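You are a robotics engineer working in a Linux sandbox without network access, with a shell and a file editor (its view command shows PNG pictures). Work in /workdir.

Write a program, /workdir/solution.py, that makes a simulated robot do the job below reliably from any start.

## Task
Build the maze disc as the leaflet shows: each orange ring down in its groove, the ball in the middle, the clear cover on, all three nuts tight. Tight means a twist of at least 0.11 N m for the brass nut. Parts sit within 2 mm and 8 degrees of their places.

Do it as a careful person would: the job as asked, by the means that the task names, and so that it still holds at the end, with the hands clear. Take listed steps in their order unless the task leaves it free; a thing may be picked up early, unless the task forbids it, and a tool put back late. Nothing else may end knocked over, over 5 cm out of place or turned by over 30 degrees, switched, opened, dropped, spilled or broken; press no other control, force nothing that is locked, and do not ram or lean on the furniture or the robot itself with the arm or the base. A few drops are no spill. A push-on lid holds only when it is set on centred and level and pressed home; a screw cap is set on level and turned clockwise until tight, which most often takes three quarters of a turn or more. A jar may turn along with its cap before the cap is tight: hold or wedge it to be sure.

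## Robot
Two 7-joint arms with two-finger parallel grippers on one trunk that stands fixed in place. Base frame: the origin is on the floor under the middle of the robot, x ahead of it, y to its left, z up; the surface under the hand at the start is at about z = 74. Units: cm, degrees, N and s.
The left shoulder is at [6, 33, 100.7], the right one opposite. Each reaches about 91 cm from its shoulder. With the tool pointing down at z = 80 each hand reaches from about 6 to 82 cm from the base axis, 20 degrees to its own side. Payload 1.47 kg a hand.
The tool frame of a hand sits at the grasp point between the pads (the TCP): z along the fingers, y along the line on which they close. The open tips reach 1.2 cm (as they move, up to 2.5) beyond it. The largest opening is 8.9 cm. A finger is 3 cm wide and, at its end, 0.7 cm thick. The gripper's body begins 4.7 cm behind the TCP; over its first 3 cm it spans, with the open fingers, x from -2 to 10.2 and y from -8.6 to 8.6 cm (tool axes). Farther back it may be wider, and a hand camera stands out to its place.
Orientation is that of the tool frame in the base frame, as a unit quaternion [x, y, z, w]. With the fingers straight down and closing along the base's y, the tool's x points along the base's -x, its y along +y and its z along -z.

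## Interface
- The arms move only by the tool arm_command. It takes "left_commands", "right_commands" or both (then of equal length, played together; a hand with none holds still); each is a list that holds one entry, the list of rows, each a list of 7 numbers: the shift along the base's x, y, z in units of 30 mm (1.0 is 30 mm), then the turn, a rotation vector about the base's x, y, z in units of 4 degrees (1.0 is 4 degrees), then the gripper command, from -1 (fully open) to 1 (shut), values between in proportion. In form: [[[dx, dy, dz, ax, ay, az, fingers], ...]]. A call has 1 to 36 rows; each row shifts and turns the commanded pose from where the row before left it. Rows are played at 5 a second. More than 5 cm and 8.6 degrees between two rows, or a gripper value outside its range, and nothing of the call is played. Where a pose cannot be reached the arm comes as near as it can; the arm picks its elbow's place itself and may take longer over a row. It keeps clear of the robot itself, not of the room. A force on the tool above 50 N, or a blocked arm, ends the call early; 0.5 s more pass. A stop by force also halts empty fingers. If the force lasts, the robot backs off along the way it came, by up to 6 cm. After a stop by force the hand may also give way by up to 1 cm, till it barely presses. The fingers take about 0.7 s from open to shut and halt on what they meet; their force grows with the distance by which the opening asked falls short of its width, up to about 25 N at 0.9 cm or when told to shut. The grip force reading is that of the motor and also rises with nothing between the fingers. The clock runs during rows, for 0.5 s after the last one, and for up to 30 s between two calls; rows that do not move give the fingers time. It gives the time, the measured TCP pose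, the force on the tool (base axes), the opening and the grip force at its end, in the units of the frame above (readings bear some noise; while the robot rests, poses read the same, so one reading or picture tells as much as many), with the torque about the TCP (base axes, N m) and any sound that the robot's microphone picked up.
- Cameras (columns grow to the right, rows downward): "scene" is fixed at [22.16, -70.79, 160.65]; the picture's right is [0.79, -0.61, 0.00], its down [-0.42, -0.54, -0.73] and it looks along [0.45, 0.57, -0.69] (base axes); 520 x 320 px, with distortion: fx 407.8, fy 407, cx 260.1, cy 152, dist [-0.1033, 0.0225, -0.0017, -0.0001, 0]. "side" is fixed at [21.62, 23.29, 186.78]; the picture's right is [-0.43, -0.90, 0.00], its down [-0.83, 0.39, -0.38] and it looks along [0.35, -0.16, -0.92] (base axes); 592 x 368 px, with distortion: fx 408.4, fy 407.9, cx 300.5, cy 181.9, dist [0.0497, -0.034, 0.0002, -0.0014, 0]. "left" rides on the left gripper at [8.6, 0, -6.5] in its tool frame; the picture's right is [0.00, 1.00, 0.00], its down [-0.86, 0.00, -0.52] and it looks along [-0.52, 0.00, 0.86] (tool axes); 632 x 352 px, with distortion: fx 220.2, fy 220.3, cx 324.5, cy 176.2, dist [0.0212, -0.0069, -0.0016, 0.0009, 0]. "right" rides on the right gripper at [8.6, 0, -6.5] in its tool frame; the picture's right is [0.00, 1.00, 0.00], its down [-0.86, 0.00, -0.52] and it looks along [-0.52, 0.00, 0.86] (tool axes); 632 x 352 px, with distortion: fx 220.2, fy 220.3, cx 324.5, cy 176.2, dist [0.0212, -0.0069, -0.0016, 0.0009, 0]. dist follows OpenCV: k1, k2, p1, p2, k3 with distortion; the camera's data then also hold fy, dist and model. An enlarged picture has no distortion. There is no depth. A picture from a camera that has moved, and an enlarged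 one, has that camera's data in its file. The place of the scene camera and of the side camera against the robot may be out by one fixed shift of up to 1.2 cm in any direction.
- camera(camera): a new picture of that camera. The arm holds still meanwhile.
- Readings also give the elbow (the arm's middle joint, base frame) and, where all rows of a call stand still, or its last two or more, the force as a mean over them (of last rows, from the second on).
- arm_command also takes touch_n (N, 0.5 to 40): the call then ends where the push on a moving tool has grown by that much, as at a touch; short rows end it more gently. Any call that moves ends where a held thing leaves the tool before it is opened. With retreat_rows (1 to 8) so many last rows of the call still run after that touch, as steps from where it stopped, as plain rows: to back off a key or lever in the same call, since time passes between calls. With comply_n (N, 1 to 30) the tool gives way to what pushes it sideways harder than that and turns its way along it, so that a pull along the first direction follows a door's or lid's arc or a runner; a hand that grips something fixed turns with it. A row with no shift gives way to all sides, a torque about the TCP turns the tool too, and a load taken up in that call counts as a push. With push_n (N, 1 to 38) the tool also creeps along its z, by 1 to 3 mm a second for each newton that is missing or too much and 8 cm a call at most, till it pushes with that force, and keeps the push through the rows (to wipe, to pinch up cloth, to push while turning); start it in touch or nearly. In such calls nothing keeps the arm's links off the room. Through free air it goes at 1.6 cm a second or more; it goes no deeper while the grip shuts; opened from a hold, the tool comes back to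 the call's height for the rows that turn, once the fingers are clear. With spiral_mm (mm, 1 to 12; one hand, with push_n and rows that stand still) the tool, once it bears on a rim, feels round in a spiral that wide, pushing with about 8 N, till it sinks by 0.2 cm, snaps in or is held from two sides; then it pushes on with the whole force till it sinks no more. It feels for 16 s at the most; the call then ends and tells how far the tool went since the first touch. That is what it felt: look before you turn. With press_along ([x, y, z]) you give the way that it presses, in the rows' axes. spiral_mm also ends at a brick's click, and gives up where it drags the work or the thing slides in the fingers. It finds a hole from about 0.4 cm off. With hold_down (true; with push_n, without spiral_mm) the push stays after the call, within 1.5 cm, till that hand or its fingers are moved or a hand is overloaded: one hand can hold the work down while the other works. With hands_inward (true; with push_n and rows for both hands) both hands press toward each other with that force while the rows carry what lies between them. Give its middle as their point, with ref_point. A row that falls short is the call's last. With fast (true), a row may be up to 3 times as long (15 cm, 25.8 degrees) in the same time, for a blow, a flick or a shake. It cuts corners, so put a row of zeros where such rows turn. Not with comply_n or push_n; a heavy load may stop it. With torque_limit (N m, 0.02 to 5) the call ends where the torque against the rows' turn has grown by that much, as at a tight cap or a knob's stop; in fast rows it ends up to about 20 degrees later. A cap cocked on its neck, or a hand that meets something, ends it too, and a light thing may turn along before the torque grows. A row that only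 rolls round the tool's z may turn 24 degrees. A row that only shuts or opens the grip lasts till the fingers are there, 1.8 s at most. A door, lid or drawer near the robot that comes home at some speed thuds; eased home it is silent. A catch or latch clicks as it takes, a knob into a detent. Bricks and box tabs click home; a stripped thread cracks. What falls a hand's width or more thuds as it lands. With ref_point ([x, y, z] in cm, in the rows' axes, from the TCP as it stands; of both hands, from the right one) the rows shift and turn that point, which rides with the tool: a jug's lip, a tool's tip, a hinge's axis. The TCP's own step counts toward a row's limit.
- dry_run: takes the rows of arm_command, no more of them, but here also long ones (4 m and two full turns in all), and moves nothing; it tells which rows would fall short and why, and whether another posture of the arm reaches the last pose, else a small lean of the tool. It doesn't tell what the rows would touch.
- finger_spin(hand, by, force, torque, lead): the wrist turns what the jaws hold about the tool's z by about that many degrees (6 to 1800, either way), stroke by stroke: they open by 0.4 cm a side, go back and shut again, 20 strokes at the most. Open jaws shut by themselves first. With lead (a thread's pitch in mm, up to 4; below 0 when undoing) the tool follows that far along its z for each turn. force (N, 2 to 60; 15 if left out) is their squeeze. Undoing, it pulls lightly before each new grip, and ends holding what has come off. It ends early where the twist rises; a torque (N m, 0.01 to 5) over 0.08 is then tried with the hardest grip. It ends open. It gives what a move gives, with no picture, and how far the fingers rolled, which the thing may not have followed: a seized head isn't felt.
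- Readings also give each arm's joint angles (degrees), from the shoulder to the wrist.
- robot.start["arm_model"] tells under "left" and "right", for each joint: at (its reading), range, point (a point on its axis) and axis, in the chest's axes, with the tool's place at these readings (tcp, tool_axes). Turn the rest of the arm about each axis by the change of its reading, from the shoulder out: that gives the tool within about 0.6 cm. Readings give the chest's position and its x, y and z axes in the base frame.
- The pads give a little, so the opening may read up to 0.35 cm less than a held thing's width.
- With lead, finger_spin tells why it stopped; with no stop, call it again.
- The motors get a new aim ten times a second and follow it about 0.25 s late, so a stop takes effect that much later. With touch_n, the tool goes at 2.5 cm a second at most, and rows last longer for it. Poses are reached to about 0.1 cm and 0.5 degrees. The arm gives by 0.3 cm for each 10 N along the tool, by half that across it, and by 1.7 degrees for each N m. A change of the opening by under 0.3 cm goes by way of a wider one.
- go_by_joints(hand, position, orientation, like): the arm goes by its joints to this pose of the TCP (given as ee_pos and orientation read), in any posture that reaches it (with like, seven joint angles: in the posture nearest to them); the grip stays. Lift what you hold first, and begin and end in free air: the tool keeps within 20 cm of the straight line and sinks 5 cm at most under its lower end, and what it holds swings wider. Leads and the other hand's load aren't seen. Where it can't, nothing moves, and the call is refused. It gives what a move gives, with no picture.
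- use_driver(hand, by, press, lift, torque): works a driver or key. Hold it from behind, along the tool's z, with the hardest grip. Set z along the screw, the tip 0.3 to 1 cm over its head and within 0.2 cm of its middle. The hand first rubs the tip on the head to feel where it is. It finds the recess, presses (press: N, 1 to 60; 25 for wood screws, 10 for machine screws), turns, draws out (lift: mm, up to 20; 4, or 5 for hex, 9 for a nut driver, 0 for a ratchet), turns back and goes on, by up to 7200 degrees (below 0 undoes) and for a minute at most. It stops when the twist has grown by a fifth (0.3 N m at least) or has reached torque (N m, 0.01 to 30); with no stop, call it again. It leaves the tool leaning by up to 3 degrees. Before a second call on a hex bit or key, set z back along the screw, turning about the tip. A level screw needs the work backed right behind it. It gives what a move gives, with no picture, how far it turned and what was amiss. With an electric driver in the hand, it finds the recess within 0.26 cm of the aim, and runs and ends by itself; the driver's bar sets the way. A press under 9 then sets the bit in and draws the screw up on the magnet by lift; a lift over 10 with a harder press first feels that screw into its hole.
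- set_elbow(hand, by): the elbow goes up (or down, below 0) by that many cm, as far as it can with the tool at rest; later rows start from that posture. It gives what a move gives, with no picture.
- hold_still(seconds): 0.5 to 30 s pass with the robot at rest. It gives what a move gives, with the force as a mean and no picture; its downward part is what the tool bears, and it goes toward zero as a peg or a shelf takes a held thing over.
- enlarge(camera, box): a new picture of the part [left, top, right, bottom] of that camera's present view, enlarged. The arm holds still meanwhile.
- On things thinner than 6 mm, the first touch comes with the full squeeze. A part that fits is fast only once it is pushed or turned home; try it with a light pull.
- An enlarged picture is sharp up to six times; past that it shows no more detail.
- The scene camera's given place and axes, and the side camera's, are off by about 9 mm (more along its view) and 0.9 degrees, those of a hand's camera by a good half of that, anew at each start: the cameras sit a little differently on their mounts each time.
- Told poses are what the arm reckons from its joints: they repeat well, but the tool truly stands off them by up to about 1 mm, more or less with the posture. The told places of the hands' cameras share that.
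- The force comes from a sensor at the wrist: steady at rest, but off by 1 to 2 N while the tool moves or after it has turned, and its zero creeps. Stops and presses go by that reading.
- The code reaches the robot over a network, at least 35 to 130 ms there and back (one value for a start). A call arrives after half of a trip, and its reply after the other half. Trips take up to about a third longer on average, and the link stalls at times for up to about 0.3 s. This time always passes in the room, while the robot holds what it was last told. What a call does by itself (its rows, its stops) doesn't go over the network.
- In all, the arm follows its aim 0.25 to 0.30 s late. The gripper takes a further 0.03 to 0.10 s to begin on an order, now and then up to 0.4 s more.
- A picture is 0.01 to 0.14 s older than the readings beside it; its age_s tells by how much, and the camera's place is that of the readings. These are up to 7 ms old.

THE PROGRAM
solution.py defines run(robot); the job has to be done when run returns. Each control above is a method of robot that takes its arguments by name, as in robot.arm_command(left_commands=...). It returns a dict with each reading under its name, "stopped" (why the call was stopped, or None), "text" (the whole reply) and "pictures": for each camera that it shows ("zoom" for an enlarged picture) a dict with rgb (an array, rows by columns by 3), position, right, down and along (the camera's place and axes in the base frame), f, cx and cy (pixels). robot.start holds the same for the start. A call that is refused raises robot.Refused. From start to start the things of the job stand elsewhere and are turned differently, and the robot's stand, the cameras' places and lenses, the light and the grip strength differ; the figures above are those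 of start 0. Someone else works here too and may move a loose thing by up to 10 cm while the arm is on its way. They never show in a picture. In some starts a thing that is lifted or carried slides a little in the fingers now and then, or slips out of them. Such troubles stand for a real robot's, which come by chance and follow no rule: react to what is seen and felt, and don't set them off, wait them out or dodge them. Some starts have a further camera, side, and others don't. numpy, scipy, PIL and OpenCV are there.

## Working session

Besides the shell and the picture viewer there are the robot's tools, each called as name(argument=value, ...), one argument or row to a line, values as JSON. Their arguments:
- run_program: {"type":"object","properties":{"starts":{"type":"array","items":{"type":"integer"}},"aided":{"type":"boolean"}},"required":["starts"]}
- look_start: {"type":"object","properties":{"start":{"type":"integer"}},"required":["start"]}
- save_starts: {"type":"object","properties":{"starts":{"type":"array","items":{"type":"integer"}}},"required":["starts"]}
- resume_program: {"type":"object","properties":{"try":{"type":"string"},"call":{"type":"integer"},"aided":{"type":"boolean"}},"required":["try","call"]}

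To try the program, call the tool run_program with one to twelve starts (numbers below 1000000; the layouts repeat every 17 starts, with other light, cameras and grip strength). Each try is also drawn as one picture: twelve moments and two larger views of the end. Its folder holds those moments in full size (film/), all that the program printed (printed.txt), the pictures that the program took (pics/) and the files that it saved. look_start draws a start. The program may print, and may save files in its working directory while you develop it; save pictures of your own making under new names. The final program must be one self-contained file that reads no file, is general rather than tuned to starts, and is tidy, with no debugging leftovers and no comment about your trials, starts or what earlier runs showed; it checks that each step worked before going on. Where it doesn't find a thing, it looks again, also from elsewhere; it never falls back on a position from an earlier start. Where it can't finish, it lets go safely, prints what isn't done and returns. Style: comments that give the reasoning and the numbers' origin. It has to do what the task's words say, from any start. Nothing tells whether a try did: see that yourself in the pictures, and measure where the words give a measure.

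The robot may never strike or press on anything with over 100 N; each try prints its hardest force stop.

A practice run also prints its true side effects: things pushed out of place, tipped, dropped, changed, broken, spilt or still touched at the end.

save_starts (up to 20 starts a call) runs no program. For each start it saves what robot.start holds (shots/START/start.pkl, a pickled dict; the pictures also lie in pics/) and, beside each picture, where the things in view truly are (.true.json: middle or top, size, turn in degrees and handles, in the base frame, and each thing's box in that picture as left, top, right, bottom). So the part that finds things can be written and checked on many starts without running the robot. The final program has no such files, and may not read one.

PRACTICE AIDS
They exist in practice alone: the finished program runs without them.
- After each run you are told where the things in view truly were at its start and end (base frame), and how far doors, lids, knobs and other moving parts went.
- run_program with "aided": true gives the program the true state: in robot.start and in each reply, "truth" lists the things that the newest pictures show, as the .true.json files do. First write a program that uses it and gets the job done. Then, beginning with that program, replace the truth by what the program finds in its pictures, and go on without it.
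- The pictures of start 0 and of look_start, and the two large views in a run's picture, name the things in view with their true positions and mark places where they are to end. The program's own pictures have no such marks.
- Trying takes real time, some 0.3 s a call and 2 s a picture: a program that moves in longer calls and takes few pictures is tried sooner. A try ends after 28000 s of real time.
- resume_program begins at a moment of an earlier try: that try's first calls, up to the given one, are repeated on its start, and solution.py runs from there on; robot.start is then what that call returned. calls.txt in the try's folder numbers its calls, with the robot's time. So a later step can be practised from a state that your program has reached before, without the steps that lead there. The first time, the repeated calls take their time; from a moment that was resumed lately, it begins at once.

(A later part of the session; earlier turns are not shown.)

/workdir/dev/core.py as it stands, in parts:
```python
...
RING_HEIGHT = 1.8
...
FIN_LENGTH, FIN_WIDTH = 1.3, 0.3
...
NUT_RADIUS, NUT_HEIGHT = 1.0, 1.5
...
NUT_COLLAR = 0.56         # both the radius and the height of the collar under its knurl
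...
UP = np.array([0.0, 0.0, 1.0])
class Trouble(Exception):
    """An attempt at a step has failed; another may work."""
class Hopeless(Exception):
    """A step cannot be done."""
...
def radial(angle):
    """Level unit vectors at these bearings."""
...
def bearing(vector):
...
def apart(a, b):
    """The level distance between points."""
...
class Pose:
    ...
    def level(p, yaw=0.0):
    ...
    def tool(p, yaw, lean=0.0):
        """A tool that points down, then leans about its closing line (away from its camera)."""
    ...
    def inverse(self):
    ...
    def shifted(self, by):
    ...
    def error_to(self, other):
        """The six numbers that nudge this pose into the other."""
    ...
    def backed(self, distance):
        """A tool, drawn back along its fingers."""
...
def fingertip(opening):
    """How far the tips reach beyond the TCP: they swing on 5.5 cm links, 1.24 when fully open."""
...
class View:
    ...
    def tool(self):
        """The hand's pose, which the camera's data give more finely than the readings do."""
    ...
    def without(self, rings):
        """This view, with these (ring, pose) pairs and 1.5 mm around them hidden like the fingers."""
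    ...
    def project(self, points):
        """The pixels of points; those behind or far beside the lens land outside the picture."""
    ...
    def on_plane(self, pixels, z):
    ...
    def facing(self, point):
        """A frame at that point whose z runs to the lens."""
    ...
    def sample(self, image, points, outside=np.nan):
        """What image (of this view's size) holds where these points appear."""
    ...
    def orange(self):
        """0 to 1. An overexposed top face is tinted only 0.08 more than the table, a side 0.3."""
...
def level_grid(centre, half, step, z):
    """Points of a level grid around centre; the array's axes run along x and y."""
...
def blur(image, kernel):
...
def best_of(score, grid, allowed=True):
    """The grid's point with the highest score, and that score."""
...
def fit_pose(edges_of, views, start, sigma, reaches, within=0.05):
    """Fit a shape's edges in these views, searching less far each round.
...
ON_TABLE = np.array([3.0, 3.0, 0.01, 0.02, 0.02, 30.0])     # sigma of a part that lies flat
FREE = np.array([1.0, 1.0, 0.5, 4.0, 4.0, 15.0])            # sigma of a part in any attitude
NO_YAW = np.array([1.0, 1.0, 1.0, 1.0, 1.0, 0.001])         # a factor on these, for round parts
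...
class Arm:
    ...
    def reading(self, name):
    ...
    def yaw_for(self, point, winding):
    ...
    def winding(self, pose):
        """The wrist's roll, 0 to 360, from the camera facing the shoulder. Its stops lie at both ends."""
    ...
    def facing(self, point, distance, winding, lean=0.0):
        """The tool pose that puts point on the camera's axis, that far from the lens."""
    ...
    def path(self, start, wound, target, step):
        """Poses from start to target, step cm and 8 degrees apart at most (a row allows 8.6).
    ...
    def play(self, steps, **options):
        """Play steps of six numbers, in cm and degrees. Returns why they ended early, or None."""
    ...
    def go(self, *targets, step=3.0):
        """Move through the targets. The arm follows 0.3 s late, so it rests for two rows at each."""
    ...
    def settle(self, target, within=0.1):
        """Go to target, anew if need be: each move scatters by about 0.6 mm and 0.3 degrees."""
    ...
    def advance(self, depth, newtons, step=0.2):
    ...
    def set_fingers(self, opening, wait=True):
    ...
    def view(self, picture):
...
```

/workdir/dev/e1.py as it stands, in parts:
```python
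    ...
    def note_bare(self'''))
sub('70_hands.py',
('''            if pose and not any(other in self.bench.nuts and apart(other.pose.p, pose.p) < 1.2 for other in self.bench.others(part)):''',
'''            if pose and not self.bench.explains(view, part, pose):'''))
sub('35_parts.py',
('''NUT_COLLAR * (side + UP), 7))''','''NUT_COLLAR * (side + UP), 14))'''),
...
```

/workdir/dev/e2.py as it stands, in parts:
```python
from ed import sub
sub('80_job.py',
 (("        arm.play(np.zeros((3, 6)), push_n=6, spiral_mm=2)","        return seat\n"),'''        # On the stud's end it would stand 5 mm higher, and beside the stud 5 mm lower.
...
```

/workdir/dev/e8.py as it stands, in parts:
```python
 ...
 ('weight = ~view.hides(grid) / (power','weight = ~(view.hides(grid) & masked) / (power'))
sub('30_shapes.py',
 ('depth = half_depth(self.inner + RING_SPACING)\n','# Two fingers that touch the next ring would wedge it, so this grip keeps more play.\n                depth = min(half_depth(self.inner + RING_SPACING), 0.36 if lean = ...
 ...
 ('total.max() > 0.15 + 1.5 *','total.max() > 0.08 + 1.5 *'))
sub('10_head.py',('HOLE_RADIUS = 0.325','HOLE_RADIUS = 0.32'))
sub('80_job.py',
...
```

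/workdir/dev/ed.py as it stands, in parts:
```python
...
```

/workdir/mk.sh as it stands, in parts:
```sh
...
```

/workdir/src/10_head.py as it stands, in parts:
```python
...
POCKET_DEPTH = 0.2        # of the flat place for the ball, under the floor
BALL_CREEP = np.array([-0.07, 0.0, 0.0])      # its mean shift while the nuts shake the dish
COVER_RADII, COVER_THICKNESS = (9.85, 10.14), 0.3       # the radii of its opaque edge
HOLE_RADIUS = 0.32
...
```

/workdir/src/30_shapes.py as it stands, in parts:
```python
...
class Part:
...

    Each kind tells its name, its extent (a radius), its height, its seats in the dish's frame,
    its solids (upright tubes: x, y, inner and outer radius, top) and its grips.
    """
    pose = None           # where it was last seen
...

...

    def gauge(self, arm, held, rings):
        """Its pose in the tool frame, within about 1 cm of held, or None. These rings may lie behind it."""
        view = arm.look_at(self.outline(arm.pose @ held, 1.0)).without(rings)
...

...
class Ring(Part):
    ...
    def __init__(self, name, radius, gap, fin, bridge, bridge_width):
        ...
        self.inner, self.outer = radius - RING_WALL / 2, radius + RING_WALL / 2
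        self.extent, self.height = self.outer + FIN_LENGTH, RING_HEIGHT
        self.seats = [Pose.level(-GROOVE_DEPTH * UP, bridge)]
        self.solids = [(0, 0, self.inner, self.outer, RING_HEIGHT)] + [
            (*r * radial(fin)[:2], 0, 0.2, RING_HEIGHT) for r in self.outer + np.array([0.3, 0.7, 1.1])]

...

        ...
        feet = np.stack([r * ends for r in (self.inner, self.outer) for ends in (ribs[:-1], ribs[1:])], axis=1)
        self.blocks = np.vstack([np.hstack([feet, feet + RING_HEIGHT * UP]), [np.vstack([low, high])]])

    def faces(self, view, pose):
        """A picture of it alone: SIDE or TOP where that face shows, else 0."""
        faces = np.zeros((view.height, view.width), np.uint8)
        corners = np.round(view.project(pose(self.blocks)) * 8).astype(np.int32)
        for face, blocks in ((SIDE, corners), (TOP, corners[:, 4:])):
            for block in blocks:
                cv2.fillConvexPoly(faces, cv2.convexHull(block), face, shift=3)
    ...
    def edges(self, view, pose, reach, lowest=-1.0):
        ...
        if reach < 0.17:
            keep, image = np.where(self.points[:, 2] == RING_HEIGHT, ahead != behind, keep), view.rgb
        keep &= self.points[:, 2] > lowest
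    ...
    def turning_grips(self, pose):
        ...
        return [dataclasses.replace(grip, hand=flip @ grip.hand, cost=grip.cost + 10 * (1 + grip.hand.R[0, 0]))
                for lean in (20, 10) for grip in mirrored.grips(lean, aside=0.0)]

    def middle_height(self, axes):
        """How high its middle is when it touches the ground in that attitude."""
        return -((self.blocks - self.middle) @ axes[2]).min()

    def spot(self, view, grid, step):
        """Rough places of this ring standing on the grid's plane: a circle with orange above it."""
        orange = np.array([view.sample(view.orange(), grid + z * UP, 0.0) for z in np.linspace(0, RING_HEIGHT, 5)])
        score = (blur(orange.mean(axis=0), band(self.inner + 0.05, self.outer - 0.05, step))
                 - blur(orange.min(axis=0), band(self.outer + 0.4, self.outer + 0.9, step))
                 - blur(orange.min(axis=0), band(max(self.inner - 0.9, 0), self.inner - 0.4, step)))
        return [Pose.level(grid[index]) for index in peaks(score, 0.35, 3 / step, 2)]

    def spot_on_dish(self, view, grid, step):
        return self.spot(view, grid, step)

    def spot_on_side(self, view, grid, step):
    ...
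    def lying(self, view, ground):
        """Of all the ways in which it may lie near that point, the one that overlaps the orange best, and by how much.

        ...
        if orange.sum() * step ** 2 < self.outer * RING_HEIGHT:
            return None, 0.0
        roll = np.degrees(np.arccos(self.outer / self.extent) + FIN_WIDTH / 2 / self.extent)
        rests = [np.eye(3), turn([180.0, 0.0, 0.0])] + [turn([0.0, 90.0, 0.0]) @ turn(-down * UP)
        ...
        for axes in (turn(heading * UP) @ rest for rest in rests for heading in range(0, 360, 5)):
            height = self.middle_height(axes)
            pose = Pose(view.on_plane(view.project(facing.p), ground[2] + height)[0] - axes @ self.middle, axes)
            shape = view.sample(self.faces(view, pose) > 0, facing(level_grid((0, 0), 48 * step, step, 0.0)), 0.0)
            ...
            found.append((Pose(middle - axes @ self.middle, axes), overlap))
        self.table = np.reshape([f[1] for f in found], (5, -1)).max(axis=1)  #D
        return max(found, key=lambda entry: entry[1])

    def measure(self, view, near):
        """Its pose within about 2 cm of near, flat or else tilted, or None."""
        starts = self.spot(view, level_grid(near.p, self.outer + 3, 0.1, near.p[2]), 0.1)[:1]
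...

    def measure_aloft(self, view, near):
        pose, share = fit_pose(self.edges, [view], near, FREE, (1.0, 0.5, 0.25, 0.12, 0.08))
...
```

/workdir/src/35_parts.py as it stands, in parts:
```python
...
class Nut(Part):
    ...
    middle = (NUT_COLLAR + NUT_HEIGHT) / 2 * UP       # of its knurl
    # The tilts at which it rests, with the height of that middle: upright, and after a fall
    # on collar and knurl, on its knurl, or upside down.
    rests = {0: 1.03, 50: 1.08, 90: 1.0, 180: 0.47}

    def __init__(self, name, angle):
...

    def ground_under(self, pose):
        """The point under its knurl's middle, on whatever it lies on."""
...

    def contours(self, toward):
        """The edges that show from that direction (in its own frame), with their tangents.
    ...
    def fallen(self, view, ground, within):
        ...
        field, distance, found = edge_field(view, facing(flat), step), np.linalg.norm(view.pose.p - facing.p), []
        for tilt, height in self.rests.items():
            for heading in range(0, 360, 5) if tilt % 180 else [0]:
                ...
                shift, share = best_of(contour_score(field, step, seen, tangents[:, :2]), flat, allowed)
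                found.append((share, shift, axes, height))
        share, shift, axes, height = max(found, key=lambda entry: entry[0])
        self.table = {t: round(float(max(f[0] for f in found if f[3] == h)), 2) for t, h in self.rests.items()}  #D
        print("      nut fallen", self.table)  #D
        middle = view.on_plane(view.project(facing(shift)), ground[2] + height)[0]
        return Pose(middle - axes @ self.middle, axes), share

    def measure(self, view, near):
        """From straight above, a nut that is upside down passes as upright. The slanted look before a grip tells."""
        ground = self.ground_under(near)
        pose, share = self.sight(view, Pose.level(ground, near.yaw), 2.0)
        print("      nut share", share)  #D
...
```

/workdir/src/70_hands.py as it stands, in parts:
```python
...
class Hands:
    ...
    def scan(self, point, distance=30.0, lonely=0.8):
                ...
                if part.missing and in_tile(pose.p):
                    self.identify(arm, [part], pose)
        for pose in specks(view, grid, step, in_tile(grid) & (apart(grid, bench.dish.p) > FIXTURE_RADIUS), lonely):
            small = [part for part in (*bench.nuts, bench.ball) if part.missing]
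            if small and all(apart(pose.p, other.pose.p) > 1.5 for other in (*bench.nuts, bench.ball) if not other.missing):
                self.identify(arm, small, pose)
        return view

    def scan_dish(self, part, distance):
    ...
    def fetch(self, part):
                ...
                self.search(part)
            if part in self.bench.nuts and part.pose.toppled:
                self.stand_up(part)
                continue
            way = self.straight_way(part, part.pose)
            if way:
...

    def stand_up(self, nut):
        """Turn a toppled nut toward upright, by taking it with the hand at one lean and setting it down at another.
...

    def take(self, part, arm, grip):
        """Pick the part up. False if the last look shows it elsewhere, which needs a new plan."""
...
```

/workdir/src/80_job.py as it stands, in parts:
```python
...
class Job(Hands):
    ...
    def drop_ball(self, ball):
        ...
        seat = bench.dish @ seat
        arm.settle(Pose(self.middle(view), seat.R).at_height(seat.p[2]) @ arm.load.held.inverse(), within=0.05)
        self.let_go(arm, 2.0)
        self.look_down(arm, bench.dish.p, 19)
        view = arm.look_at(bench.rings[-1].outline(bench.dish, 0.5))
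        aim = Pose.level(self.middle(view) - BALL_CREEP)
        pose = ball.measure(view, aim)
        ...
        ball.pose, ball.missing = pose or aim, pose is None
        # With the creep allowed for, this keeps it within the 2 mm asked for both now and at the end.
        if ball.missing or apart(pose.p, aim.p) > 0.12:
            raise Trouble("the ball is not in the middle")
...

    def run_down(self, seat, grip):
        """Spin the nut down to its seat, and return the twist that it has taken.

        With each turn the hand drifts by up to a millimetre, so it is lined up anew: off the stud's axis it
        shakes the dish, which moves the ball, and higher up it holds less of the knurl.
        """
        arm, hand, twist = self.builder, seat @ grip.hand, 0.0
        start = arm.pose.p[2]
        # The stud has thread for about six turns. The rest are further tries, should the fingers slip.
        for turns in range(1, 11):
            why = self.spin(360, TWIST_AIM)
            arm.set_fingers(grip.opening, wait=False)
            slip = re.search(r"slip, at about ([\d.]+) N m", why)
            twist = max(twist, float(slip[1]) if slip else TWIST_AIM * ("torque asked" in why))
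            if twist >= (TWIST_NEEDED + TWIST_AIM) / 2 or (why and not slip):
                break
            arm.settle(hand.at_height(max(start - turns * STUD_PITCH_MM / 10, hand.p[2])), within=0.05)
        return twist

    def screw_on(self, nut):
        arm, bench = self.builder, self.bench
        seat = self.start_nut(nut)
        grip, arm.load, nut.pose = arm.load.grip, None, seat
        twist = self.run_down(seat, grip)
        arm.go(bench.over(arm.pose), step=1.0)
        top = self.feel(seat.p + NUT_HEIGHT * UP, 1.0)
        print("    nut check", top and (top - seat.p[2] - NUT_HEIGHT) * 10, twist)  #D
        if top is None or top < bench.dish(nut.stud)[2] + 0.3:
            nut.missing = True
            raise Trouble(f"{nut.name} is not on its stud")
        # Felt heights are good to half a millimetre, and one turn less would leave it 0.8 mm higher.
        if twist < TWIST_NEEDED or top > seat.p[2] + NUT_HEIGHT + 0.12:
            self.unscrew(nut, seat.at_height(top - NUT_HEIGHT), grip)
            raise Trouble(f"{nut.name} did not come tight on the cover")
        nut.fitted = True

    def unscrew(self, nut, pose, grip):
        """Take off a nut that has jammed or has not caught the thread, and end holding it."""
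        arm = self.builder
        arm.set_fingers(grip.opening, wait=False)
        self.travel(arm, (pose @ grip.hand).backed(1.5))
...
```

View /workdir/dev/o.png

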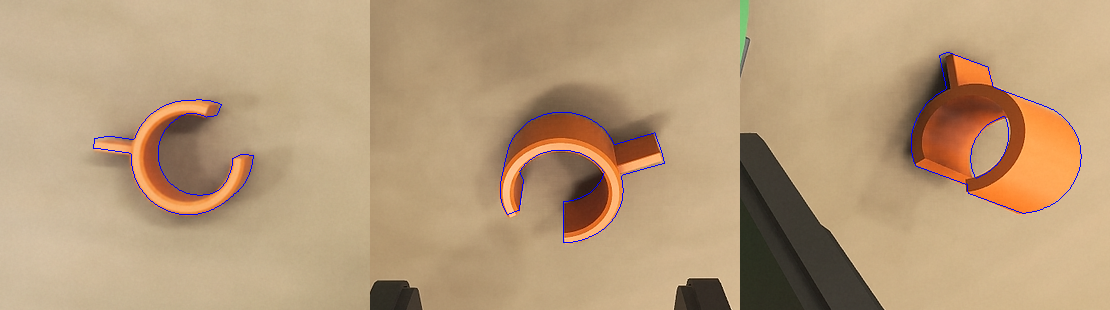

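```bash
cd /workdir/dev && python3 - <<'E'
from ed import sub
sub('30_shapes.py',
('''    def faces(self, view, pose):
        """A picture of it alone: SIDE or TOP where that face shows, else 0."""
        faces = np.zeros((view.height, view.width), np.uint8)
        corners = np.round(view.project(pose(self.blocks)) * 8).astype(np.int32)
        for face, blocks in ((SIDE, corners), (TOP, corners[:, 4:])):
''','''    def shown_end(self, view, pose):
        """The height, in its own frame, of the flat face that the camera sees. That counts as its top."""
        return RING_HEIGHT * (pose.inverse()(view.pose.p)[2] > 0)

    def faces(self, view, pose):
        """A picture of it alone: SIDE or TOP where that face shows, else 0."""
        faces = np.zeros((view.height, view.width), np.uint8)
        corners = np.round(view.project(pose(self.blocks)) * 8).astype(np.int32)
        for face, blocks in ((SIDE, corners), (TOP, corners[:, 4:] if self.shown_end(view, pose) else corners[:, :4])):
'''),
("np.where(self.points[:, 2] == RING_HEIGHT, ahead != behind, keep)","np.where(self.points[:, 2] == self.shown_end(view, pose), ahead != behind, keep)"),
('''the one that overlaps the orange best, and by how much.''','''the one that overlaps the orange best, or None.'''),
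('''            return None, 0.0
        roll''','''            return None
        roll'''),
('''        return max(found, key=lambda entry: entry[1])
''','''        return max(found, key=lambda entry: entry[1])[0]
'''),
(('''    def measure(self, view, near):
        """Its pose within about 2 cm of near, flat''','    def measure_aloft'),'''    def standing(self, view, near):
        """Its upright pose within about 2 cm of near, flat or else tilted, and how well that matches."""
        starts = self.spot(view, level_grid(near.p, self.outer + 3, 0.1, near.p[2]), 0.1)[:1]
        for start, sigma in [(start, ON_TABLE) for start in starts] + [(start, FREE) for start in starts + [near]]:
            centred = fit_pose(self.edges, [view], start, sigma * NO_YAW, (0.5, 0.25, 0.12))[0]
            pose, share = fit_pose(self.edges, [view], self.turned(view, centred), sigma, (0.25, 0.12, 0.08))
            print("      ring share", share)  #D
            if share > 0.7:
                return pose, share
        # Partly in its groove, it shows no foot.
        return fit_pose(self.upper_edges, [view], near, FREE / 4, (0.16, 0.16, 0.12, 0.08))

    def measure(self, view, near):
        """Its pose, or None. Upside down it nearly passes as upright: only the fin is on the wrong side."""
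        ground = near(self.middle) - self.middle_height(near.R) * UP
        pose, share = self.standing(view, Pose.level(ground) if near.toppled else near)
        other = self.lying(view, ground) if share < 0.85 else None
        if other and other.toppled:
            other, match = fit_pose(self.edges, [view], other, ON_TABLE / 10, (0.25, 0.12, 0.08))
            print("      ring toppled", round(other.tilt), match, share, self.table)  #D
            if match > max(share, 0.65):
                return other
        return pose if share > 0.7 else None

'''))
E
cd .. && ./mk.sh && cd dev && cat > q1.py <<'E'
from h import *
r=Run('039_start112'); g=RINGS[3]
for i in (216,226,230,235,245,284,344,402):
    p=g.measure(r.V(i),Pose.level([47.5,-12.5,73.96])); print(i,p and (p(g.middle),round(p.tilt)))
E
python3 q1.py | grep -v "ring share"
```

```text
      ring toppled 180 0.7666666666666667 0.2857142857142857 [0.63 0.72 0.54 0.51 0.47]
216 (array([ 47.76, -13.01,  74.86]), 180)
      ring toppled 180 0.8739495798319328 0.7132352941176471 [0.55 0.63 0.47 0.45 0.42]
226 (array([ 47.75, -13.05,  74.86]), 180)
      ring toppled 180 0.7664233576642335 0.26 [0.69 0.84 0.48 0.59 0.68]
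230 (array([ 47.75, -13.11,  74.86]), 180)
      ring toppled 180 0.59375 0.21978021978021978 [0.51 0.6  0.44 0.42 0.42]
235 None
      ring toppled 180 0.8017241379310345 0.36585365853658536 [0.58 0.67 0.48 0.47 0.44]
245 (array([ 47.76, -13.08,  74.86]), 180)
      ring toppled 180 0.9262295081967213 0.7761194029850746 [0.82 0.93 0.71 0.76 0.67]
284 (array([ 47.81, -13.18,  74.86]), 180)
344 (array([ 47.76, -12.81,  74.84]), 0)
      ring toppled 90 0.9185185185185185 0.10416666666666667 [0.88 0.78 0.64 0.94 0.69]
402 (array([ 46.96, -11.31,  75.76]), 90)
```

```bash
cd /workdir/dev && python3 - <<'E'
from ed import sub
sub('30_shapes.py',
('''        other = self.lying(view, ground) if share < 0.85 else None
''','''        # The two large rings are too wide to turn over in a fall from the hand's 7 cm.
        other = self.lying(view, ground) if self.outer < 4 else None
'''))
E
cd .. && ./mk.sh && cd dev && cat > q2.py <<'E'
from h import *
import sys,io,contextlib
for d in sorted(glob.glob(f'/workdir/runs/{sys.argv[1]}_start*')):
    r=Run(os.path.basename(d)); out=[]
    for g in RINGS[2:]:
        P=[np.array(p.split(','),float) for p in re.findall(r'take '+g.name+r' .*\n(?:      .*\n)*    look \(array\(\[([^\]]*)\]',r.log)]
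        for i in r.pics('enlarge'):
            if r.clock(i)>r.fitted().get(g.name,1e9): break
            x=r.R[i][2]; q=x['pictures']['zoom']; v=None
            for p in P:
                if p[2]>75: continue
                v=v or r.V(i); u=v.project(p+.9*UP)
                if np.hypot(u[0]-v.width/2,u[1]-v.height/2)<40 and not g.grips(0)[0].fits(v.opening) and v.opening>1.5:
                    with contextlib.redirect_stdout(io.StringIO()): m=g.measure(v,Pose.level(p))
                    t=g.table; out.append(f"{g.name[:6]}:{m and round(m.tilt)}({t[0]-t[1:].max():+.2f})"); break
    print(r.start,*out,flush=True)
E
(python3 q2.py 034 > a.txt &  python3 q2.py 039 > b.txt; wait); cat a.txt b.txt | cut -c1-230
```

```text
100 small :0(+0.04) small :0(+0.05) small :14(+0.05) small :14(+0.05) smalle:0(+0.13) smalle:0(+0.18) smalle:0(+0.10)
101 small :0(+0.08) small :0(+0.05) small :0(+0.06) smalle:0(+0.07) smalle:0(+0.09) smalle:0(+0.17)
102 small :0(+0.05) small :0(+0.07) small :0(+0.05) smalle:0(+0.07) smalle:0(+0.12)
103 small :0(+0.04) small :0(+0.06) smalle:0(+0.14) smalle:0(+0.11) smalle:0(+0.09)
104 small :0(+0.04) small :0(+0.04) small :0(+0.07) smalle:0(+0.09) smalle:0(+0.15) smalle:0(+0.13) smalle:0(+0.11)
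105 small :0(+0.03) small :0(+0.06) smalle:0(+0.11) smalle:0(+0.16) smalle:0(+0.11)
96 small :0(+0.04) small :0(+0.05) smalle:0(+0.10) smalle:0(+0.11)
97 small :0(+0.06) small :0(+0.05) small :0(+0.05) smalle:0(+0.11) smalle:None(-0.06) smalle:0(+0.07) smalle:0(+0.11)
98 small :0(+0.06) small :0(+0.07) small :0(+0.08) smalle:None(-0.01) smalle:0(+0.07) smalle:0(+0.11)
99 small :0(+0.05) small :0(+0.04) small :0(+0.06) smalle:0(+0.10) smalle:0(+0.12)
106 small :0(+0.05) small :0(+0.05) small :0(+0.07) smalle:0(+0.11) smalle:0(+0.09) smalle:0(+0.13)
107 small :0(+0.05) small :0(+0.05) small :0(+0.06) smalle:0(+0.12) smalle:0(+0.11)
108 small :0(+0.03) small :0(+0.04) small :0(+0.06) smalle:0(+0.13) smalle:None(-0.01) smalle:0(+0.17) smalle:0(+0.13)
109 small :0(+0.03) small :0(+0.05) small :0(+0.07) smalle:0(+0.11) smalle:0(+0.12)
110 small :0(+0.06) small :0(+0.05) smalle:None(-0.03) smalle:0(+0.11) smalle:0(+0.10)
111 small :0(+0.05) small :0(+0.07) small :0(+0.06) small :0(+0.07) smalle:0(+0.16) smalle:0(+0.12) smalle:0(+0.12) smalle:0(+0.14)
112 small :0(+0.08) small :0(+0.08) smalle:0(+0.09) smalle:0(+0.10) smalle:0(+0.07) smalle:180(-0.10) smalle:180(-0.09) smalle:180(-0.13) smalle:None(-0.09) smalle:180(-0.10) smalle:180(-0.13) smalle:180(-0.16) smalle:180(-0.13)
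113 small :0(+0.03) small :0(+0.05) smalle:0(+0.15) smalle:0(+0.10) smalle:0(+0.12) smalle:0(+0.12)
114 small :0(+0.06) small :0(+0.05) small :0(+0.05) smalle:0(+0.09) smalle:None(-0.06) smalle:0(+0.08) smalle:0(+0.06)
115 small :0(+0.05) small :0(+0.06) small :0(+0.06) small :0(+0.04) smalle:None(-0.01) smalle:None(-0.05) smalle:0(+0.09) smalle:0(+0.11)
116 small :0(+0.04) small :0(+0.05) small :0(+0.05) smalle:0(+0.08) smalle:0(+0.12)
117 small :0(+0.05) small :0(+0.05) small :0(+0.06) smalle:0(+0.11) smalle:0(+0.15) smalle:0(+0.10)
```

```bash
cd /workdir/dev && python3 - <<'E'
from ed import sub
sub('30_shapes.py',
('''    def middle_height(self, axes):
        """How high its middle is when it touches the ground in that attitude."""
        return -((self.blocks - self.middle) @ axes[2]).min()
''',''),
('''for grip in mirrored.grips(lean, aside=0.0)]

''','''for grip in mirrored.grips(lean, aside=0.0)]
'''),
('''    its solids (upright tubes: x, y, inner and outer radius, top) and its grips.
''','''    its solids (upright tubes: x, y, inner and outer radius, top) and its grips. Those that can
    topple in a fall also tell their middle, their corners and their turning grips.
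'''),
('''    def gauge(self, arm, held, rings):
        """Its pose in the tool frame''','''    def middle_height(self, axes):
        """How high its middle is when it touches the ground in that attitude."""
        return -((self.corners - self.middle) @ axes[2]).min()

    def ground_under(self, pose):
        """The point under its middle, on whatever it lies on."""
        return pose(self.middle) - self.middle_height(pose.R) * UP

    def resting(self, view, middle, axes, ground):
        """Its pose in that attitude on ground of that height, with its middle on the line of sight through middle."""
        middle = view.on_plane(view.project(middle), ground + self.middle_height(axes))[0]
        return Pose(middle - axes @ self.middle, axes)

    def gauge(self, arm, held, rings):
        """Its pose in the tool frame'''),
('''        self.blocks = np.vstack([np.hstack''','''        self.corners = np.vstack([np.hstack'''),
('pose(self.blocks)','pose(self.corners)'),
(('''            height = self.middle_height(axes)
''','''        self.table = np.reshape'''),'''            faces = self.faces(view, self.resting(view, facing.p, axes, ground[2]))
            shape = view.sample(faces > 0, facing(level_grid((0, 0), 48 * step, step, 0.0)), 0.0)
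            common = blur(orange, shape)
            shift, overlap = best_of(common / (orange.sum() + blur(seen, shape) - common), flat, apart(flat, (0, 0)) < self.outer + 1)
            found.append((self.resting(view, facing(shift), axes, ground[2]), overlap))
'''),
('''        ground = near(self.middle) - self.middle_height(near.R) * UP
''','''        ground = self.ground_under(near)
'''),
('''        # The two large rings are too wide to turn over in a fall from the hand's 7 cm.
        other = self.lying(view, ground) if self.outer < 4 else None
''','''        other = self.lying(view, ground) if self.topples else None
'''),
('''        self.extent, self.height = self.outer + FIN_LENGTH, RING_HEIGHT
''','''        self.extent, self.height = self.outer + FIN_LENGTH, RING_HEIGHT
        self.topples = radius < 5         # the two large rings are too wide to turn over in a fall of 7 cm
'''))
sub('35_parts.py',
('''    # The tilts at which it rests, with the height of that middle: upright, and after a fall
    # on collar and knurl, on its knurl, or upside down.
    rests = {0: 1.03, 50: 1.08, 90: 1.0, 180: 0.47}
''','''    corners = np.vstack([around(np.zeros(3), NUT_COLLAR), around(NUT_COLLAR * UP, NUT_RADIUS, NUT_HEIGHT - NUT_COLLAR)])
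    rests = (0, 50, 90, 180)      # its tilt: upright, and after a fall on collar and knurl, on its knurl, or upside down
'''),
(('    def ground_under(self, pose):','    def contours'),''),
('for tilt, height in self.rests.items():','for tilt in self.rests:'),
('''                found.append((share, shift, axes, height))
        share, shift, axes, height = max(found, key=lambda entry: entry[0])
        self.table = {t: round(float(max(f[0] for f in found if f[3] == h)), 2) for t, h in self.rests.items()}  #D
        print("      nut fallen", self.table)  #D
        middle = view.on_plane(view.project(facing(shift)), ground[2] + height)[0]
        return Pose(middle - axes @ self.middle, axes), share
''','''                found.append((self.resting(view, facing(shift), axes, ground[2]), share))
        self.table = {t: round(float(max(f[1] for f in found if abs(f[0].tilt - t) < 1)), 2) for t in self.rests}  #D
        print("      nut fallen", self.table)  #D
        return max(found, key=lambda entry: entry[1])
'''))
sub('70_hands.py',
('''                    self.identify(arm, [part], pose)
        for pose in specks(''','''                    self.identify(arm, [part], pose)
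        # Only a ring that was seen before can have fallen.
        for ring in (ring for ring in bench.rings if ring.topples and ring.missing and ring.pose):
            for pose in ring.spot_on_side(view.without(bench.rings_beside(ring)), grid, step):
                if ring.missing and in_tile(pose.p):
                    self.identify(arm, [ring], pose)
        for pose in specks('''),
('''            if part in self.bench.nuts and part.pose.toppled:
                self.stand_up(part)
                continue
''','''            if part.pose.toppled:
                if part in self.bench.rings and part.pose.tilt < 135:
                    self.tip_over(part)
                else:
                    self.turn_over(part)
                continue
'''),
(('    def stand_up(self, nut):','    def take(self'),'''    def turn_over(self, part):
        """Turn a toppled part toward upright, by taking it with the hand at one lean and setting it down at another.

        Beyond a lean of 10 to 20 degrees the pads' corners leave no hold, and beyond -62 the wrist nears the table.
        That is enough, since a nut drops upright from a tilt of 30, and a nut or a ring onto its side from 115.
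        """
        bench = self.bench

        def least_tilt(grip):
            return min(((Pose.tool(np.zeros(3), 0, lean) @ grip.hand.inverse()).tilt, lean) for lean in range(-62, 11, 2))

        way = cheapest((self.taking_cost(arm, part, part.pose, grip) + least_tilt(grip)[0] / 5, arm, grip)
                       for grip in part.turning_grips(part.pose) for arm in self.arms)
        if not way:
            part.missing = True
            raise Trouble(f"no hand can get at the toppled {part.name}")
        arm, grip = way
        # Near the dish all things are known that the leaning hand might meet. It leans to its own side:
        # toward the shoulder the wrist would be straight and could not follow, and on the other side is the other arm.
        places, spare = bench.free_places(part)
        costs = apart(places, bench.dish.p) / 6 + 6 / (spare + 1) + abs(apart(places, arm.shoulder) - 52) / 3
        in_hand, lean = grip.hand.inverse(), least_tilt(grip)[1]
        held = Pose(in_hand.p - in_hand(part.middle), in_hand.R)
        height = part.middle_height(Pose.tool(np.zeros(3), 0, lean).R @ held.R)
        poses = (Pose.tool(place + height * UP, arm.yaw_for(place, 90), lean) @ held for place in places[np.argsort(costs)])
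        pose = next((pose for pose in poses if self.strain(arm, pose @ grip.hand, grip.opening, part) < 1), None)
        if not pose:
            raise Hopeless(f"there is no room to turn the {part.name} over")
        print("  stand up", round(part.pose.tilt), least_tilt(grip), pose.p, arm.winding(pose @ grip.hand))  #D
        if self.take(part, arm, grip):
            self.put_down(arm, pose)
            print("    joints", arm.reading("joint angles"), arm.reading("elbow"))  #D
            part.missing = True

    def tip_over(self, ring):
        """Nudge a ring that stands like a wheel, so that it falls on its foot.

        The back of the shut fingers pushes on its highest 1.1 cm, and so passes over it once it lies flat.
        """
        bench, middle, axis = self.bench, ring.pose(ring.middle), radial(bearing(ring.pose.R[:, 2]))
        push = -(3.2 + ring.outer / 2) * axis
        starts = [Pose.tool(middle + (ring.outer - 1.1) * UP + 3.2 * axis, bearing(axis) + side, lean).backed(fingertip(0))
                  for side in (90, -90) for lean in (0, -20, 20, -40)]
        way = cheapest((self.strain(arm, start, 0) + self.strain(arm, start.shifted(push), 0, ring) + (180 - start.tilt) / 5, arm, start)
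                       for start in starts for arm in self.arms)
        ring.missing = True
        if not way:
            raise Trouble(f"no hand can get at the toppled {ring.name}")
        arm, start = way
        arm.set_fingers(0, wait=False)
        self.travel(arm, start.backed(6))
        seen = ring.measure(arm.look_at(ring.outline(ring.pose, 2.5)).without(bench.rings_beside(ring)), ring.pose)
        print("  tip over", arm.side, start.p, start.tilt, seen and ring.pose.error_to(seen))  #D
        if seen is None or np.linalg.norm(ring.pose.error_to(seen) / [1, 1, 1, 20, 20, 20]) > 0.8:
            return
        arm.go(start.backed(2))
        if arm.advance(2, newtons=3, step=0.4):
            raise Trouble(f"the fingers met something on their way to the {ring.name}")
        arm.go(start.shifted(push), step=0.25)
        arm.go(bench.over(arm.pose), step=1.0)

'''))
sub('70_hands.py',("self.strain(arm, start, 0) + ","self.strain(arm, start, 0, ring) + "))
E
cd .. && ./mk.sh && cd dev && python3 q1.py | grep -v "ring " ; python3 - <<'E'
from h import *
r=Run('039_start112'); r.calls(402,425); print(r.fitted())
E
```

```text
216 (array([ 47.76, -13.01,  74.86]), 180)
226 (array([ 47.75, -13.05,  74.86]), 180)
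230 (array([ 47.75, -13.11,  74.86]), 180)
235 None
245 (array([ 47.76, -13.08,  74.86]), 180)
284 (array([ 47.81, -13.18,  74.86]), 180)
344 (array([ 47.75, -12.81,  74.86]), 180)
402 (array([ 46.96, -11.31,  75.76]), 90)
196 arm_co 409.8 0 []  [40.06, 64.96, 100.68] 8.83 0.0 [-0.1, -0.1, -0.2]  
197 arm_co 411.8 0 []  [40.05, 64.96, 100.68] 8.83 0.1 [-0.3, -0.2, -0.2]  
198 arm_co 419.7 36 -0.08  [44.44, -7.94, 83.51] 4.83 0.2 [-0.2, 0.0, 0.1]  
199 arm_co 420.5 1 -0.08  [44.45, -7.93, 83.51] 4.83 0.1 [-0.2, 0.0, 0.1]  
200 enlarge
201 arm_co 422.7 6 -0.08  [44.61, -7.9, 79.32] 4.83 0.1 [-0.2, 0.0, 0.1]  
202 arm_co 424.1 4 -0.08 {'touch_n': 4} [44.62, -7.9, 77.83] 4.83 0.0 [-0.1, -0.1, 0.4]  
{'largest ring': 199.4, 'large ring': 303.2, 'small ring': 357.3}
```

```bash
cd /workdir/dev && python3 - <<'E'
from h import *
E=[];T=[]
for d in sorted(glob.glob('/workdir/runs/039_start*')):
    r=Run(os.path.basename(d)); prev=None; e=[]
    for n,k,x in r.R:
        if n=='arm_command':
            rows=k.get('left_commands',[[]])[0]
            if rows and abs(rows[0][6]-(1-2*1.7/8.9))<1e-3 and len(rows)>10:
                e.append([*(np.array(x['left_ee_pos'])-prev['left_ee_pos'])*10,x['left_grip_force'],x['left_finger_gap']])
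        if 'left_ee_pos' in x: prev=x
    if e: print(r.start,np.mean(e,0),np.std(e,0), re.findall(r'spin the twist.*for (\S+)',r.log), np.diff([v for k,v in r.fitted().items() if k[:3] in('cov','nut')]),re.findall(r'METHOD (\w)',r.log))
E
python3 - <<'E'
import sys; sys.path.insert(0,'/workdir/dev')
from h import *
D=[]
for d in sorted(glob.glob('/workdir/runs/03[49]_start*')):
    r=Run(os.path.basename(d)); B=[np.array(b.split(),float)[:2]+[0.7,0] for b in re.findall(r'    ball \[([^\]]*)\]',r.log)]
    Y=[]
    for n,k,x in r.R:
        rows=k.get('left_commands',[[]])[0] if n=='arm_command' else []
        if len(rows)==3 and abs(rows[0][6]-(1-2*2.0/8.9))<1e-3 and apart(x['left_ee_pos'],r.dish.p)<1: Y.append(Rotation.from_quat(x['left_orientation']).as_matrix()[:2,:2])
    for b,R in zip(B,Y): D.append([*b,*(b@R),bearing(R[:,0])])
D=np.array(D); print(len(D),D.mean(0),D.std(0))
E
```

```text
106 [-0.05 -0.15 -0.22  9.12  1.97] [0.22 0.45 0.07 1.19 0.04] ['27.0', '299.0', '37.0'] [251.8 328.9 255.6] ['F', 'B', 'A']
107 [-0.05 -0.06 -0.25  9.65  1.97] [0.19 0.26 0.09 1.01 0.05] ['288.0', '21.0', '31.0'] [309.1 233.3 266. ] ['B', 'A', 'F']
108 [-0.05 -0.24 -0.32  6.18  1.97] [0.29 0.44 0.12 0.55 0.03] ['36.0', '311.0', '37.0'] [284.6 353.7 251.4] ['F', 'B', 'A']
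109 [-0.15 -0.14 -0.34 10.95  1.97] [0.3  0.5  0.19 1.71 0.03] ['37.0', '288.0', '33.0'] [249.3 320.2 252.2] ['F', 'B', 'A']
110 [-0.07 -0.08 -0.24  8.07  1.95] [0.25 0.44 0.2  1.48 0.03] ['27.0', '37.0', '309.0'] [254.1 279.2 310. ] ['A', 'F', 'B']
111 [-0.02 -0.03 -0.34  8.4   1.98] [0.17 0.3  0.06 1.05 0.04] ['27.0', '292.0', '27.0'] [245.7 310.1 229.7] ['F', 'B', 'A']
113 [-0.2  -0.23 -0.25  5.96  1.96] [0.45 0.36 0.12 0.63 0.03] ['41.0', '11.0', '289.0'] [286.4 227.3 314.9] ['A', 'F', 'B']
114 [-0.05 -0.35 -0.13  9.65  1.97] [0.23 0.45 0.2  1.06 0.03] ['288.0', '11.0', '27.0'] [315.2 233.1 244.5] ['B', 'A', 'F']
115 [-0.04 -0.13 -0.21  8.38  1.98] [0.26 0.28 0.12 1.16 0.05] ['313.0', '27.0', '21.0'] [326.9 234.1 237.4] ['B', 'A', 'F']
116 [-0.47 -0.65 -0.16  5.49  1.97] [0.26 0.59 0.12 0.82 0.03] ['47.0', '36.0', '308.0'] [254.2 246.6 338.4] ['A', 'F', 'B']
117 [-0.1  -0.37 -0.21  6.89  1.96] [0.24 0.47 0.18 0.57 0.04] ['10.0', '27.0', '27.0'] [338.7 261.4 248.2] ['B', 'A', 'F']
23 [  0.33  -0.1    0.39  -0.04 -22.25] [ 0.42  0.42  0.39  0.41 14.03]
```

```bash
cd /workdir/dev && python3 - <<'E'
from ed import sub
sub('80_job.py',(("    def run_down(self, seat, grip):","    def screw_on("),'''    def run_down(self, seat, grip):
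        """Turn the nut nearly home: 15 strokes of 140 degrees, of the six turns that the stud has thread for.

        The ball lies loose and creeps when the dish is shaken. So each stroke is lined up on the stud anew,
        and the fingers open and close by steps, to a light grip of 8 N that would slip on a jammed nut.
        """
        arm, point = self.builder, (seat @ grip.hand).p

        def hand(winding, rise=0.0):
            return Pose.tool(point + rise * UP, arm.yaw_for(point, winding))

        def ease_fingers(*margins):
            for margin in margins:
                arm.set_fingers(grip.width + margin, wait=False)
                arm.play(np.zeros((1, 6)))

        middle = min(range(100, 261, 20), key=lambda middle: max(
            self.strain(arm, hand(middle + part), grip.opening, self.bench.cover) for part in range(-70, 71, 35)))
        lead = STUD_PITCH_MM / 10 * 140 / 360
        for left in range(15, 0, -1):
            ease_fingers(0.05, 0.4, 0.75)
            arm.settle(hand(middle + 70 * arm.sign, left * lead), within=0.06)
            ease_fingers(0.4, 0.05, -0.3)
            arm.go(hand(middle - 70 * arm.sign, (left - 1) * lead))
        ease_fingers(0.05, 0.4, 0.75)
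        print("    ran down", middle, arm.pose.p)  #D
        return hand(middle)

    def tighten(self, hand, grip):
        """Return the twist that the nut has taken. There are calls enough for one that has only now caught the thread."""
        arm, twist = self.builder, 0.0
        for _ in range(8):
            arm.settle(hand, within=0.06)
            why = self.spin(360, TWIST_AIM)
            arm.set_fingers(grip.opening, wait=False)
            slip = re.search(r"slip, at about ([\\d.]+) N m", why)
            twist = max(twist, float(slip[1]) if slip else TWIST_AIM * ("torque asked" in why))
            if twist >= (TWIST_NEEDED + TWIST_AIM) / 2 or (why and not slip):
                break
        return twist

'''),
("        twist = self.run_down(seat, grip)\n","        twist = self.tighten(self.run_down(seat, grip), grip)\n"),
('''        arm.settle(Pose(self.middle(view), seat.R).at_height(seat.p[2]) @ arm.load.held.inverse(), within=0.05)
''','''        over = self.middle(view) - BALL_DRIFT * arm.pose.R[:, 0]
        arm.settle(Pose(over, seat.R).at_height(seat.p[2]) @ arm.load.held.inverse(), within=0.05)
'''),
("self.middle(view) - BALL_CREEP)","self.middle(view))"),
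("        # With the creep allowed for, this keeps it within the 2 mm asked for both now and at the end.\n","        # The rest of the 2 mm asked for is for its creep while the nuts go on.\n"))
sub('10_head.py',("BALL_CREEP = np.array([-0.07, 0.0, 0.0])      # its mean shift while the nuts shake the dish\n","BALL_DRIFT = 0.04         # it lands that much nearer the hand's camera than it is let go\n"))
E
cat > x_lost.py <<'E'
_b0=Job.build
def _build(self):
    g=self.bench.rings[-1]; g.pose=g.home=Pose.level([44.5,-7.9,self.bench.table]); g.missing=True
    _b0(self)
Job.build=_build
E
python3 - <<'E'
from h import *
r=Run('039_start112'); r.calls(424.2,450)
E
grep -n "strain(arm, hand(middle" ../src/80_job.py
```

```text
203 arm_co 425.2 2 -0.08  [44.6, -7.9, 77.81] 4.83 0.0 [0.0, -0.1, 0.3]  
204 arm_co 426.6 3 1.0  [44.51, -7.84, 77.8] 3.55 27.8 [0.1, 0.0, 0.2]  
205 arm_co 428.3 5 1.0  [44.53, -7.86, 83.56] 0.0 18.2 [0.2, -0.1, 0.2]  
206 enlarge
207 arm_co 429.2 6 1.0  [44.54, -7.82, 83.54] 0.0 22.7 [0.3, 0.0, 0.5]  stopped in row 1 (left hand): the held thing left the tool; the comman
208 arm_co 430.2 2 1.0  [44.52, -7.85, 83.55] 0.0 22.7 [-0.1, -0.2, 0.2]  
209 arm_co 431.3 0 []  [44.52, -7.85, 83.55] 0.0 21.7 [0.1, -0.2, 0.2]  
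210 arm_co 439.2 36 1.0  [39.91, 65.0, 100.74] 0.0 22.7 [0.1, -0.1, -0.2]  
211 arm_co 440.0 1 1.0  [39.91, 64.99, 100.73] 0.0 22.1 [0.1, -0.3, -0.2]  
212 arm_co 441.5 0 []  [39.92, 64.99, 100.73] 0.0 22.6 [0.1, -0.2, -0.1]  
213 go_by_ 443.1 0 []  [39.92, 64.98, 100.73] 0.0 22.4 [0.0, -0.1, -0.1]  
214 arm_co 448.6 0 []  [39.92, 65.0, 100.73] 0.0 22.9 [-0.1, -0.1, -0.1]  
215 camera
216 enlarge
217 enlarge
285:            self.strain(arm, hand(middle + part), grip.opening, self.bench.cover) for part in range(-70, 71, 35)))
```

```bash
cd /workdir/dev && python3 - <<'E'
from ed import sub
sub('80_job.py',("grip.opening, self.bench.cover) for part in range(-70, 71, 35)))","grip.opening) for roll in range(-70, 71, 35)))"),("hand(middle + part)","hand(middle + roll)"))
E
python3 rs.py 039_start112 430.2 dev/x_lost.py
```

```text
resume 039_start112 call 208 fitted ['largest ring', 'large ring', 'small ring']
```

resume_program(
  try="039_start112",
  call=208,
)

```text
start 112: the program ran to its end; ended at 1161 s after 281 calls; force stops 0; side effects: mz ring0 on the floor; picture: runs/040_start112/film.png
truly, at the start (base frame, cm): smallest maze ring middle [70.1, -35.2, 74.9], turned 165.0 degrees; small maze ring middle [79.2, 47.1, 74.9], turned 25.0 degrees; large maze ring middle [56.2, -42.0, 74.9], turned -117.0 degrees; largest maze ring middle [58.6, -20.7, 74.9], turned -55.0 degrees; steel ball middle [74.2, -24.2, 74.6], turned 126.0 degrees; clear cover middle [55.8, 28.7, 76.1], turned 105.0 degrees; brass nut middle [75.4, 31.9, 74.7], turned -153.0 degrees; brass nut middle [72.3, 16.2, 74.7], turned -54.0 degrees; brass nut middle [43.6, 11.1, 74.7], turned -20.0 degrees; maze dish middle [60.5, 2.0, 76.4], turned -90.0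 degrees; cover rest middle [60.6, 23.9, 74.6], turned -94.0 degrees
truly, at the end (base frame, cm): smallest maze ring middle [87.6, -51.9, 0.9], turned -37.0 degrees; small maze ring middle [60.6, 1.9, 76.0], turned -91.0 degrees; large maze ring middle [60.5, 2.4, 76.0], turned -91.0 degrees; largest maze ring middle [60.6, 2.1, 76.0], turned -90.0 degrees; clear cover middle [55.8, 28.7, 76.1], turned 105.0 degrees; brass nut middle [75.4, 31.9, 74.7], turned -153.0 degrees; brass nut middle [72.3, 16.2, 74.7], turned -54.0 degrees; brass nut middle [43.6, 11.1, 74.7], turned -20.0 degrees; tower pole middle [55.0, 70.0, 76.9], turned -90.0 degrees; lamp module middle [56.0, 60.0, 76.1], turned -90.0 degrees; lamp module middle [67.0, 59.0, 76.1], turned -90.0 degrees; tower lid middle [67.0, 69.5, 74.8], turned -90.0 degrees
```

```bash
cd /workdir/dev && grep -v "settle\|      " ../runs/040_start112/log.txt | cut -c1-200 | head -40
```

```text
    identify smallest ring [ 47.8  -13.    73.96] (array([ 47.78, -13.04,  75.76]), np.float64(80.3), np.float64(180.0))
  stand up 180 (np.float64(98.00000000000001), -62) [37.18  5.5  75.84] 87.53606854021933
  take smallest ring right at [ 48.13 -13.62  77.11] lean 20 winding 263 slack 24.3 t=451.4
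    look (array([ 47.78, -13.12,  75.76]), np.float64(-90.5), np.float64(180.0), array([ 0.06, -0.81, -0.  ])) [  8.6  14.5   6.1 122.4  22.6  51.5  57.4]
    grip False 3.52 3.6 27.7 [ 0.21 -0.08  0.17]
Trying again: the right hand did not get to its aim (stopped in row 6 (right hand): the held thing left the tool; the commanded pose is now the measured one).
    identify smallest ring [ 48.76 -13.93  73.96] (array([ 48.6 , -13.92,  75.76]), np.float64(124.0), np.float64(180.0))
  stand up 180 (np.float64(98.00000000000001), -62) [ 56.7  -20.81  75.84] 87.65905044055148
  take smallest ring right at [ 48.81 -14.56  77.11] lean 20 winding 275 slack 25.9 t=489.0
    look (array([ 48.62, -13.93,  75.76]), np.float64(-125.5), np.float64(180.0), array([ 0.19, -0.05, -0.  ])) [  7.1  11.7   6.  126.8  26.   46.4  66. ]
    grip False 3.52 3.6 27.9 [ 0.75  0.04 -0.23]
  put down smallest ring [ 56.7  -20.81  75.84] 94
    joints [-45.4, 57.6, 37.0, 78.5, 21.0, 85.8, -126.3] [27.22, -50.0, 112.81]
    identify smallest ring [59.1  -1.01 73.96] None
    identify smallest ring [59.55 -3.26 73.96] None
    identify smallest ring [ 57.15 -20.96  73.96] None
    identify smallest ring [57.28  0.4  73.96] None
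    identify smallest ring [65.98  3.7  73.96] None
    identify smallest ring [ 56.98 -20.9   73.96] (array([ 57.12, -21.78,  75.46]), np.float64(101.8), np.float64(90.0))
  tip over right [ 56.28 -17.77  78.62] 180.0 [ 0.03 -0.08 -0.    0.    0.    0.26]
    identify smallest ring [59.67 -3.18 73.96] None
    identify smallest ring [ 57.87 -23.88  73.96] (array([ 57.84, -24.91,  75.46]), np.float64(102.6), np.float64(90.0))
  tip over right [ 56.94 -20.91  78.62] 180.0 [-0.    0.04 -0.    0.    0.   -0.3 ]
    identify smallest ring [ 58.59 -27.01  73.96] (array([ 58.67, -28.08,  75.46]), np.float64(103.5), np.float64(90.0))
  tip over right [ 57.71 -24.1   78.62] 180.0 [ 0.01  0.05 -0.    0.    0.   -0.48]
    identify smallest ring [ 59.42 -30.03  73.96] (array([ 59.48, -31.12,  75.46]), np.float64(104.5), np.float64(90.0))
  tip over right [ 58.45 -27.15  78.62] 180.0 [ 0.03  0.02 -0.    0.    0.   -0.4 ]
    identify smallest ring [ 60.38 -33.37  73.96] (array([ 60.34, -34.24,  75.46]), np.float64(105.6), np.float64(90.0))
  tip over right [ 59.24 -30.29  78.62] 180.0 [ 0.02  0.03  0.    0.    0.   -0.39]
    identify smallest ring [ 61.24 -36.34  73.96] None
    identify smallest ring [ 61.18 -36.2   73.96] (array([ 61.3 , -37.12,  75.46]), np.float64(106.8), np.float64(90.0))
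  tip over right [ 60.11 -33.2   78.62] 180.0 [-0.   -0.08 -0.    0.    0.    0.03]
    identify smallest ring [ 62.05 -39.07  73.96] (array([ 62.19, -40.12,  75.46]), np.float64(107.5), np.float64(90.0))
  tip over right [ 60.95 -36.21  78.62] 180.0 [-0.02  0.   -0.    0.    0.   -0.29]
    identify smallest ring [ 63.09 -42.07  73.96] (array([ 63.18, -43.11,  75.46]), np.float64(108.9), np.float64(90.0))
  tip over right [ 61.85 -39.23  78.62] 180.0 [-0.01  0.02  0.    0.   -0.   -0.43]
    identify smallest ring [ 64.23 -45.21  73.96] (array([ 64.32, -46.1 ,  75.46]), np.float64(109.9), np.float64(90.0))
  tip over right [ 62.92 -42.24  78.62] 180.0 [ 0.04  0.01 -0.    0.    0.   -0.36]
Trying again: the smallest ring is never where it was seen.
    identify smallest ring [ 65.37 -48.05  73.96] (array([ 65.51, -49.06,  75.46]), np.float64(111.0), np.float64(90.0))
```

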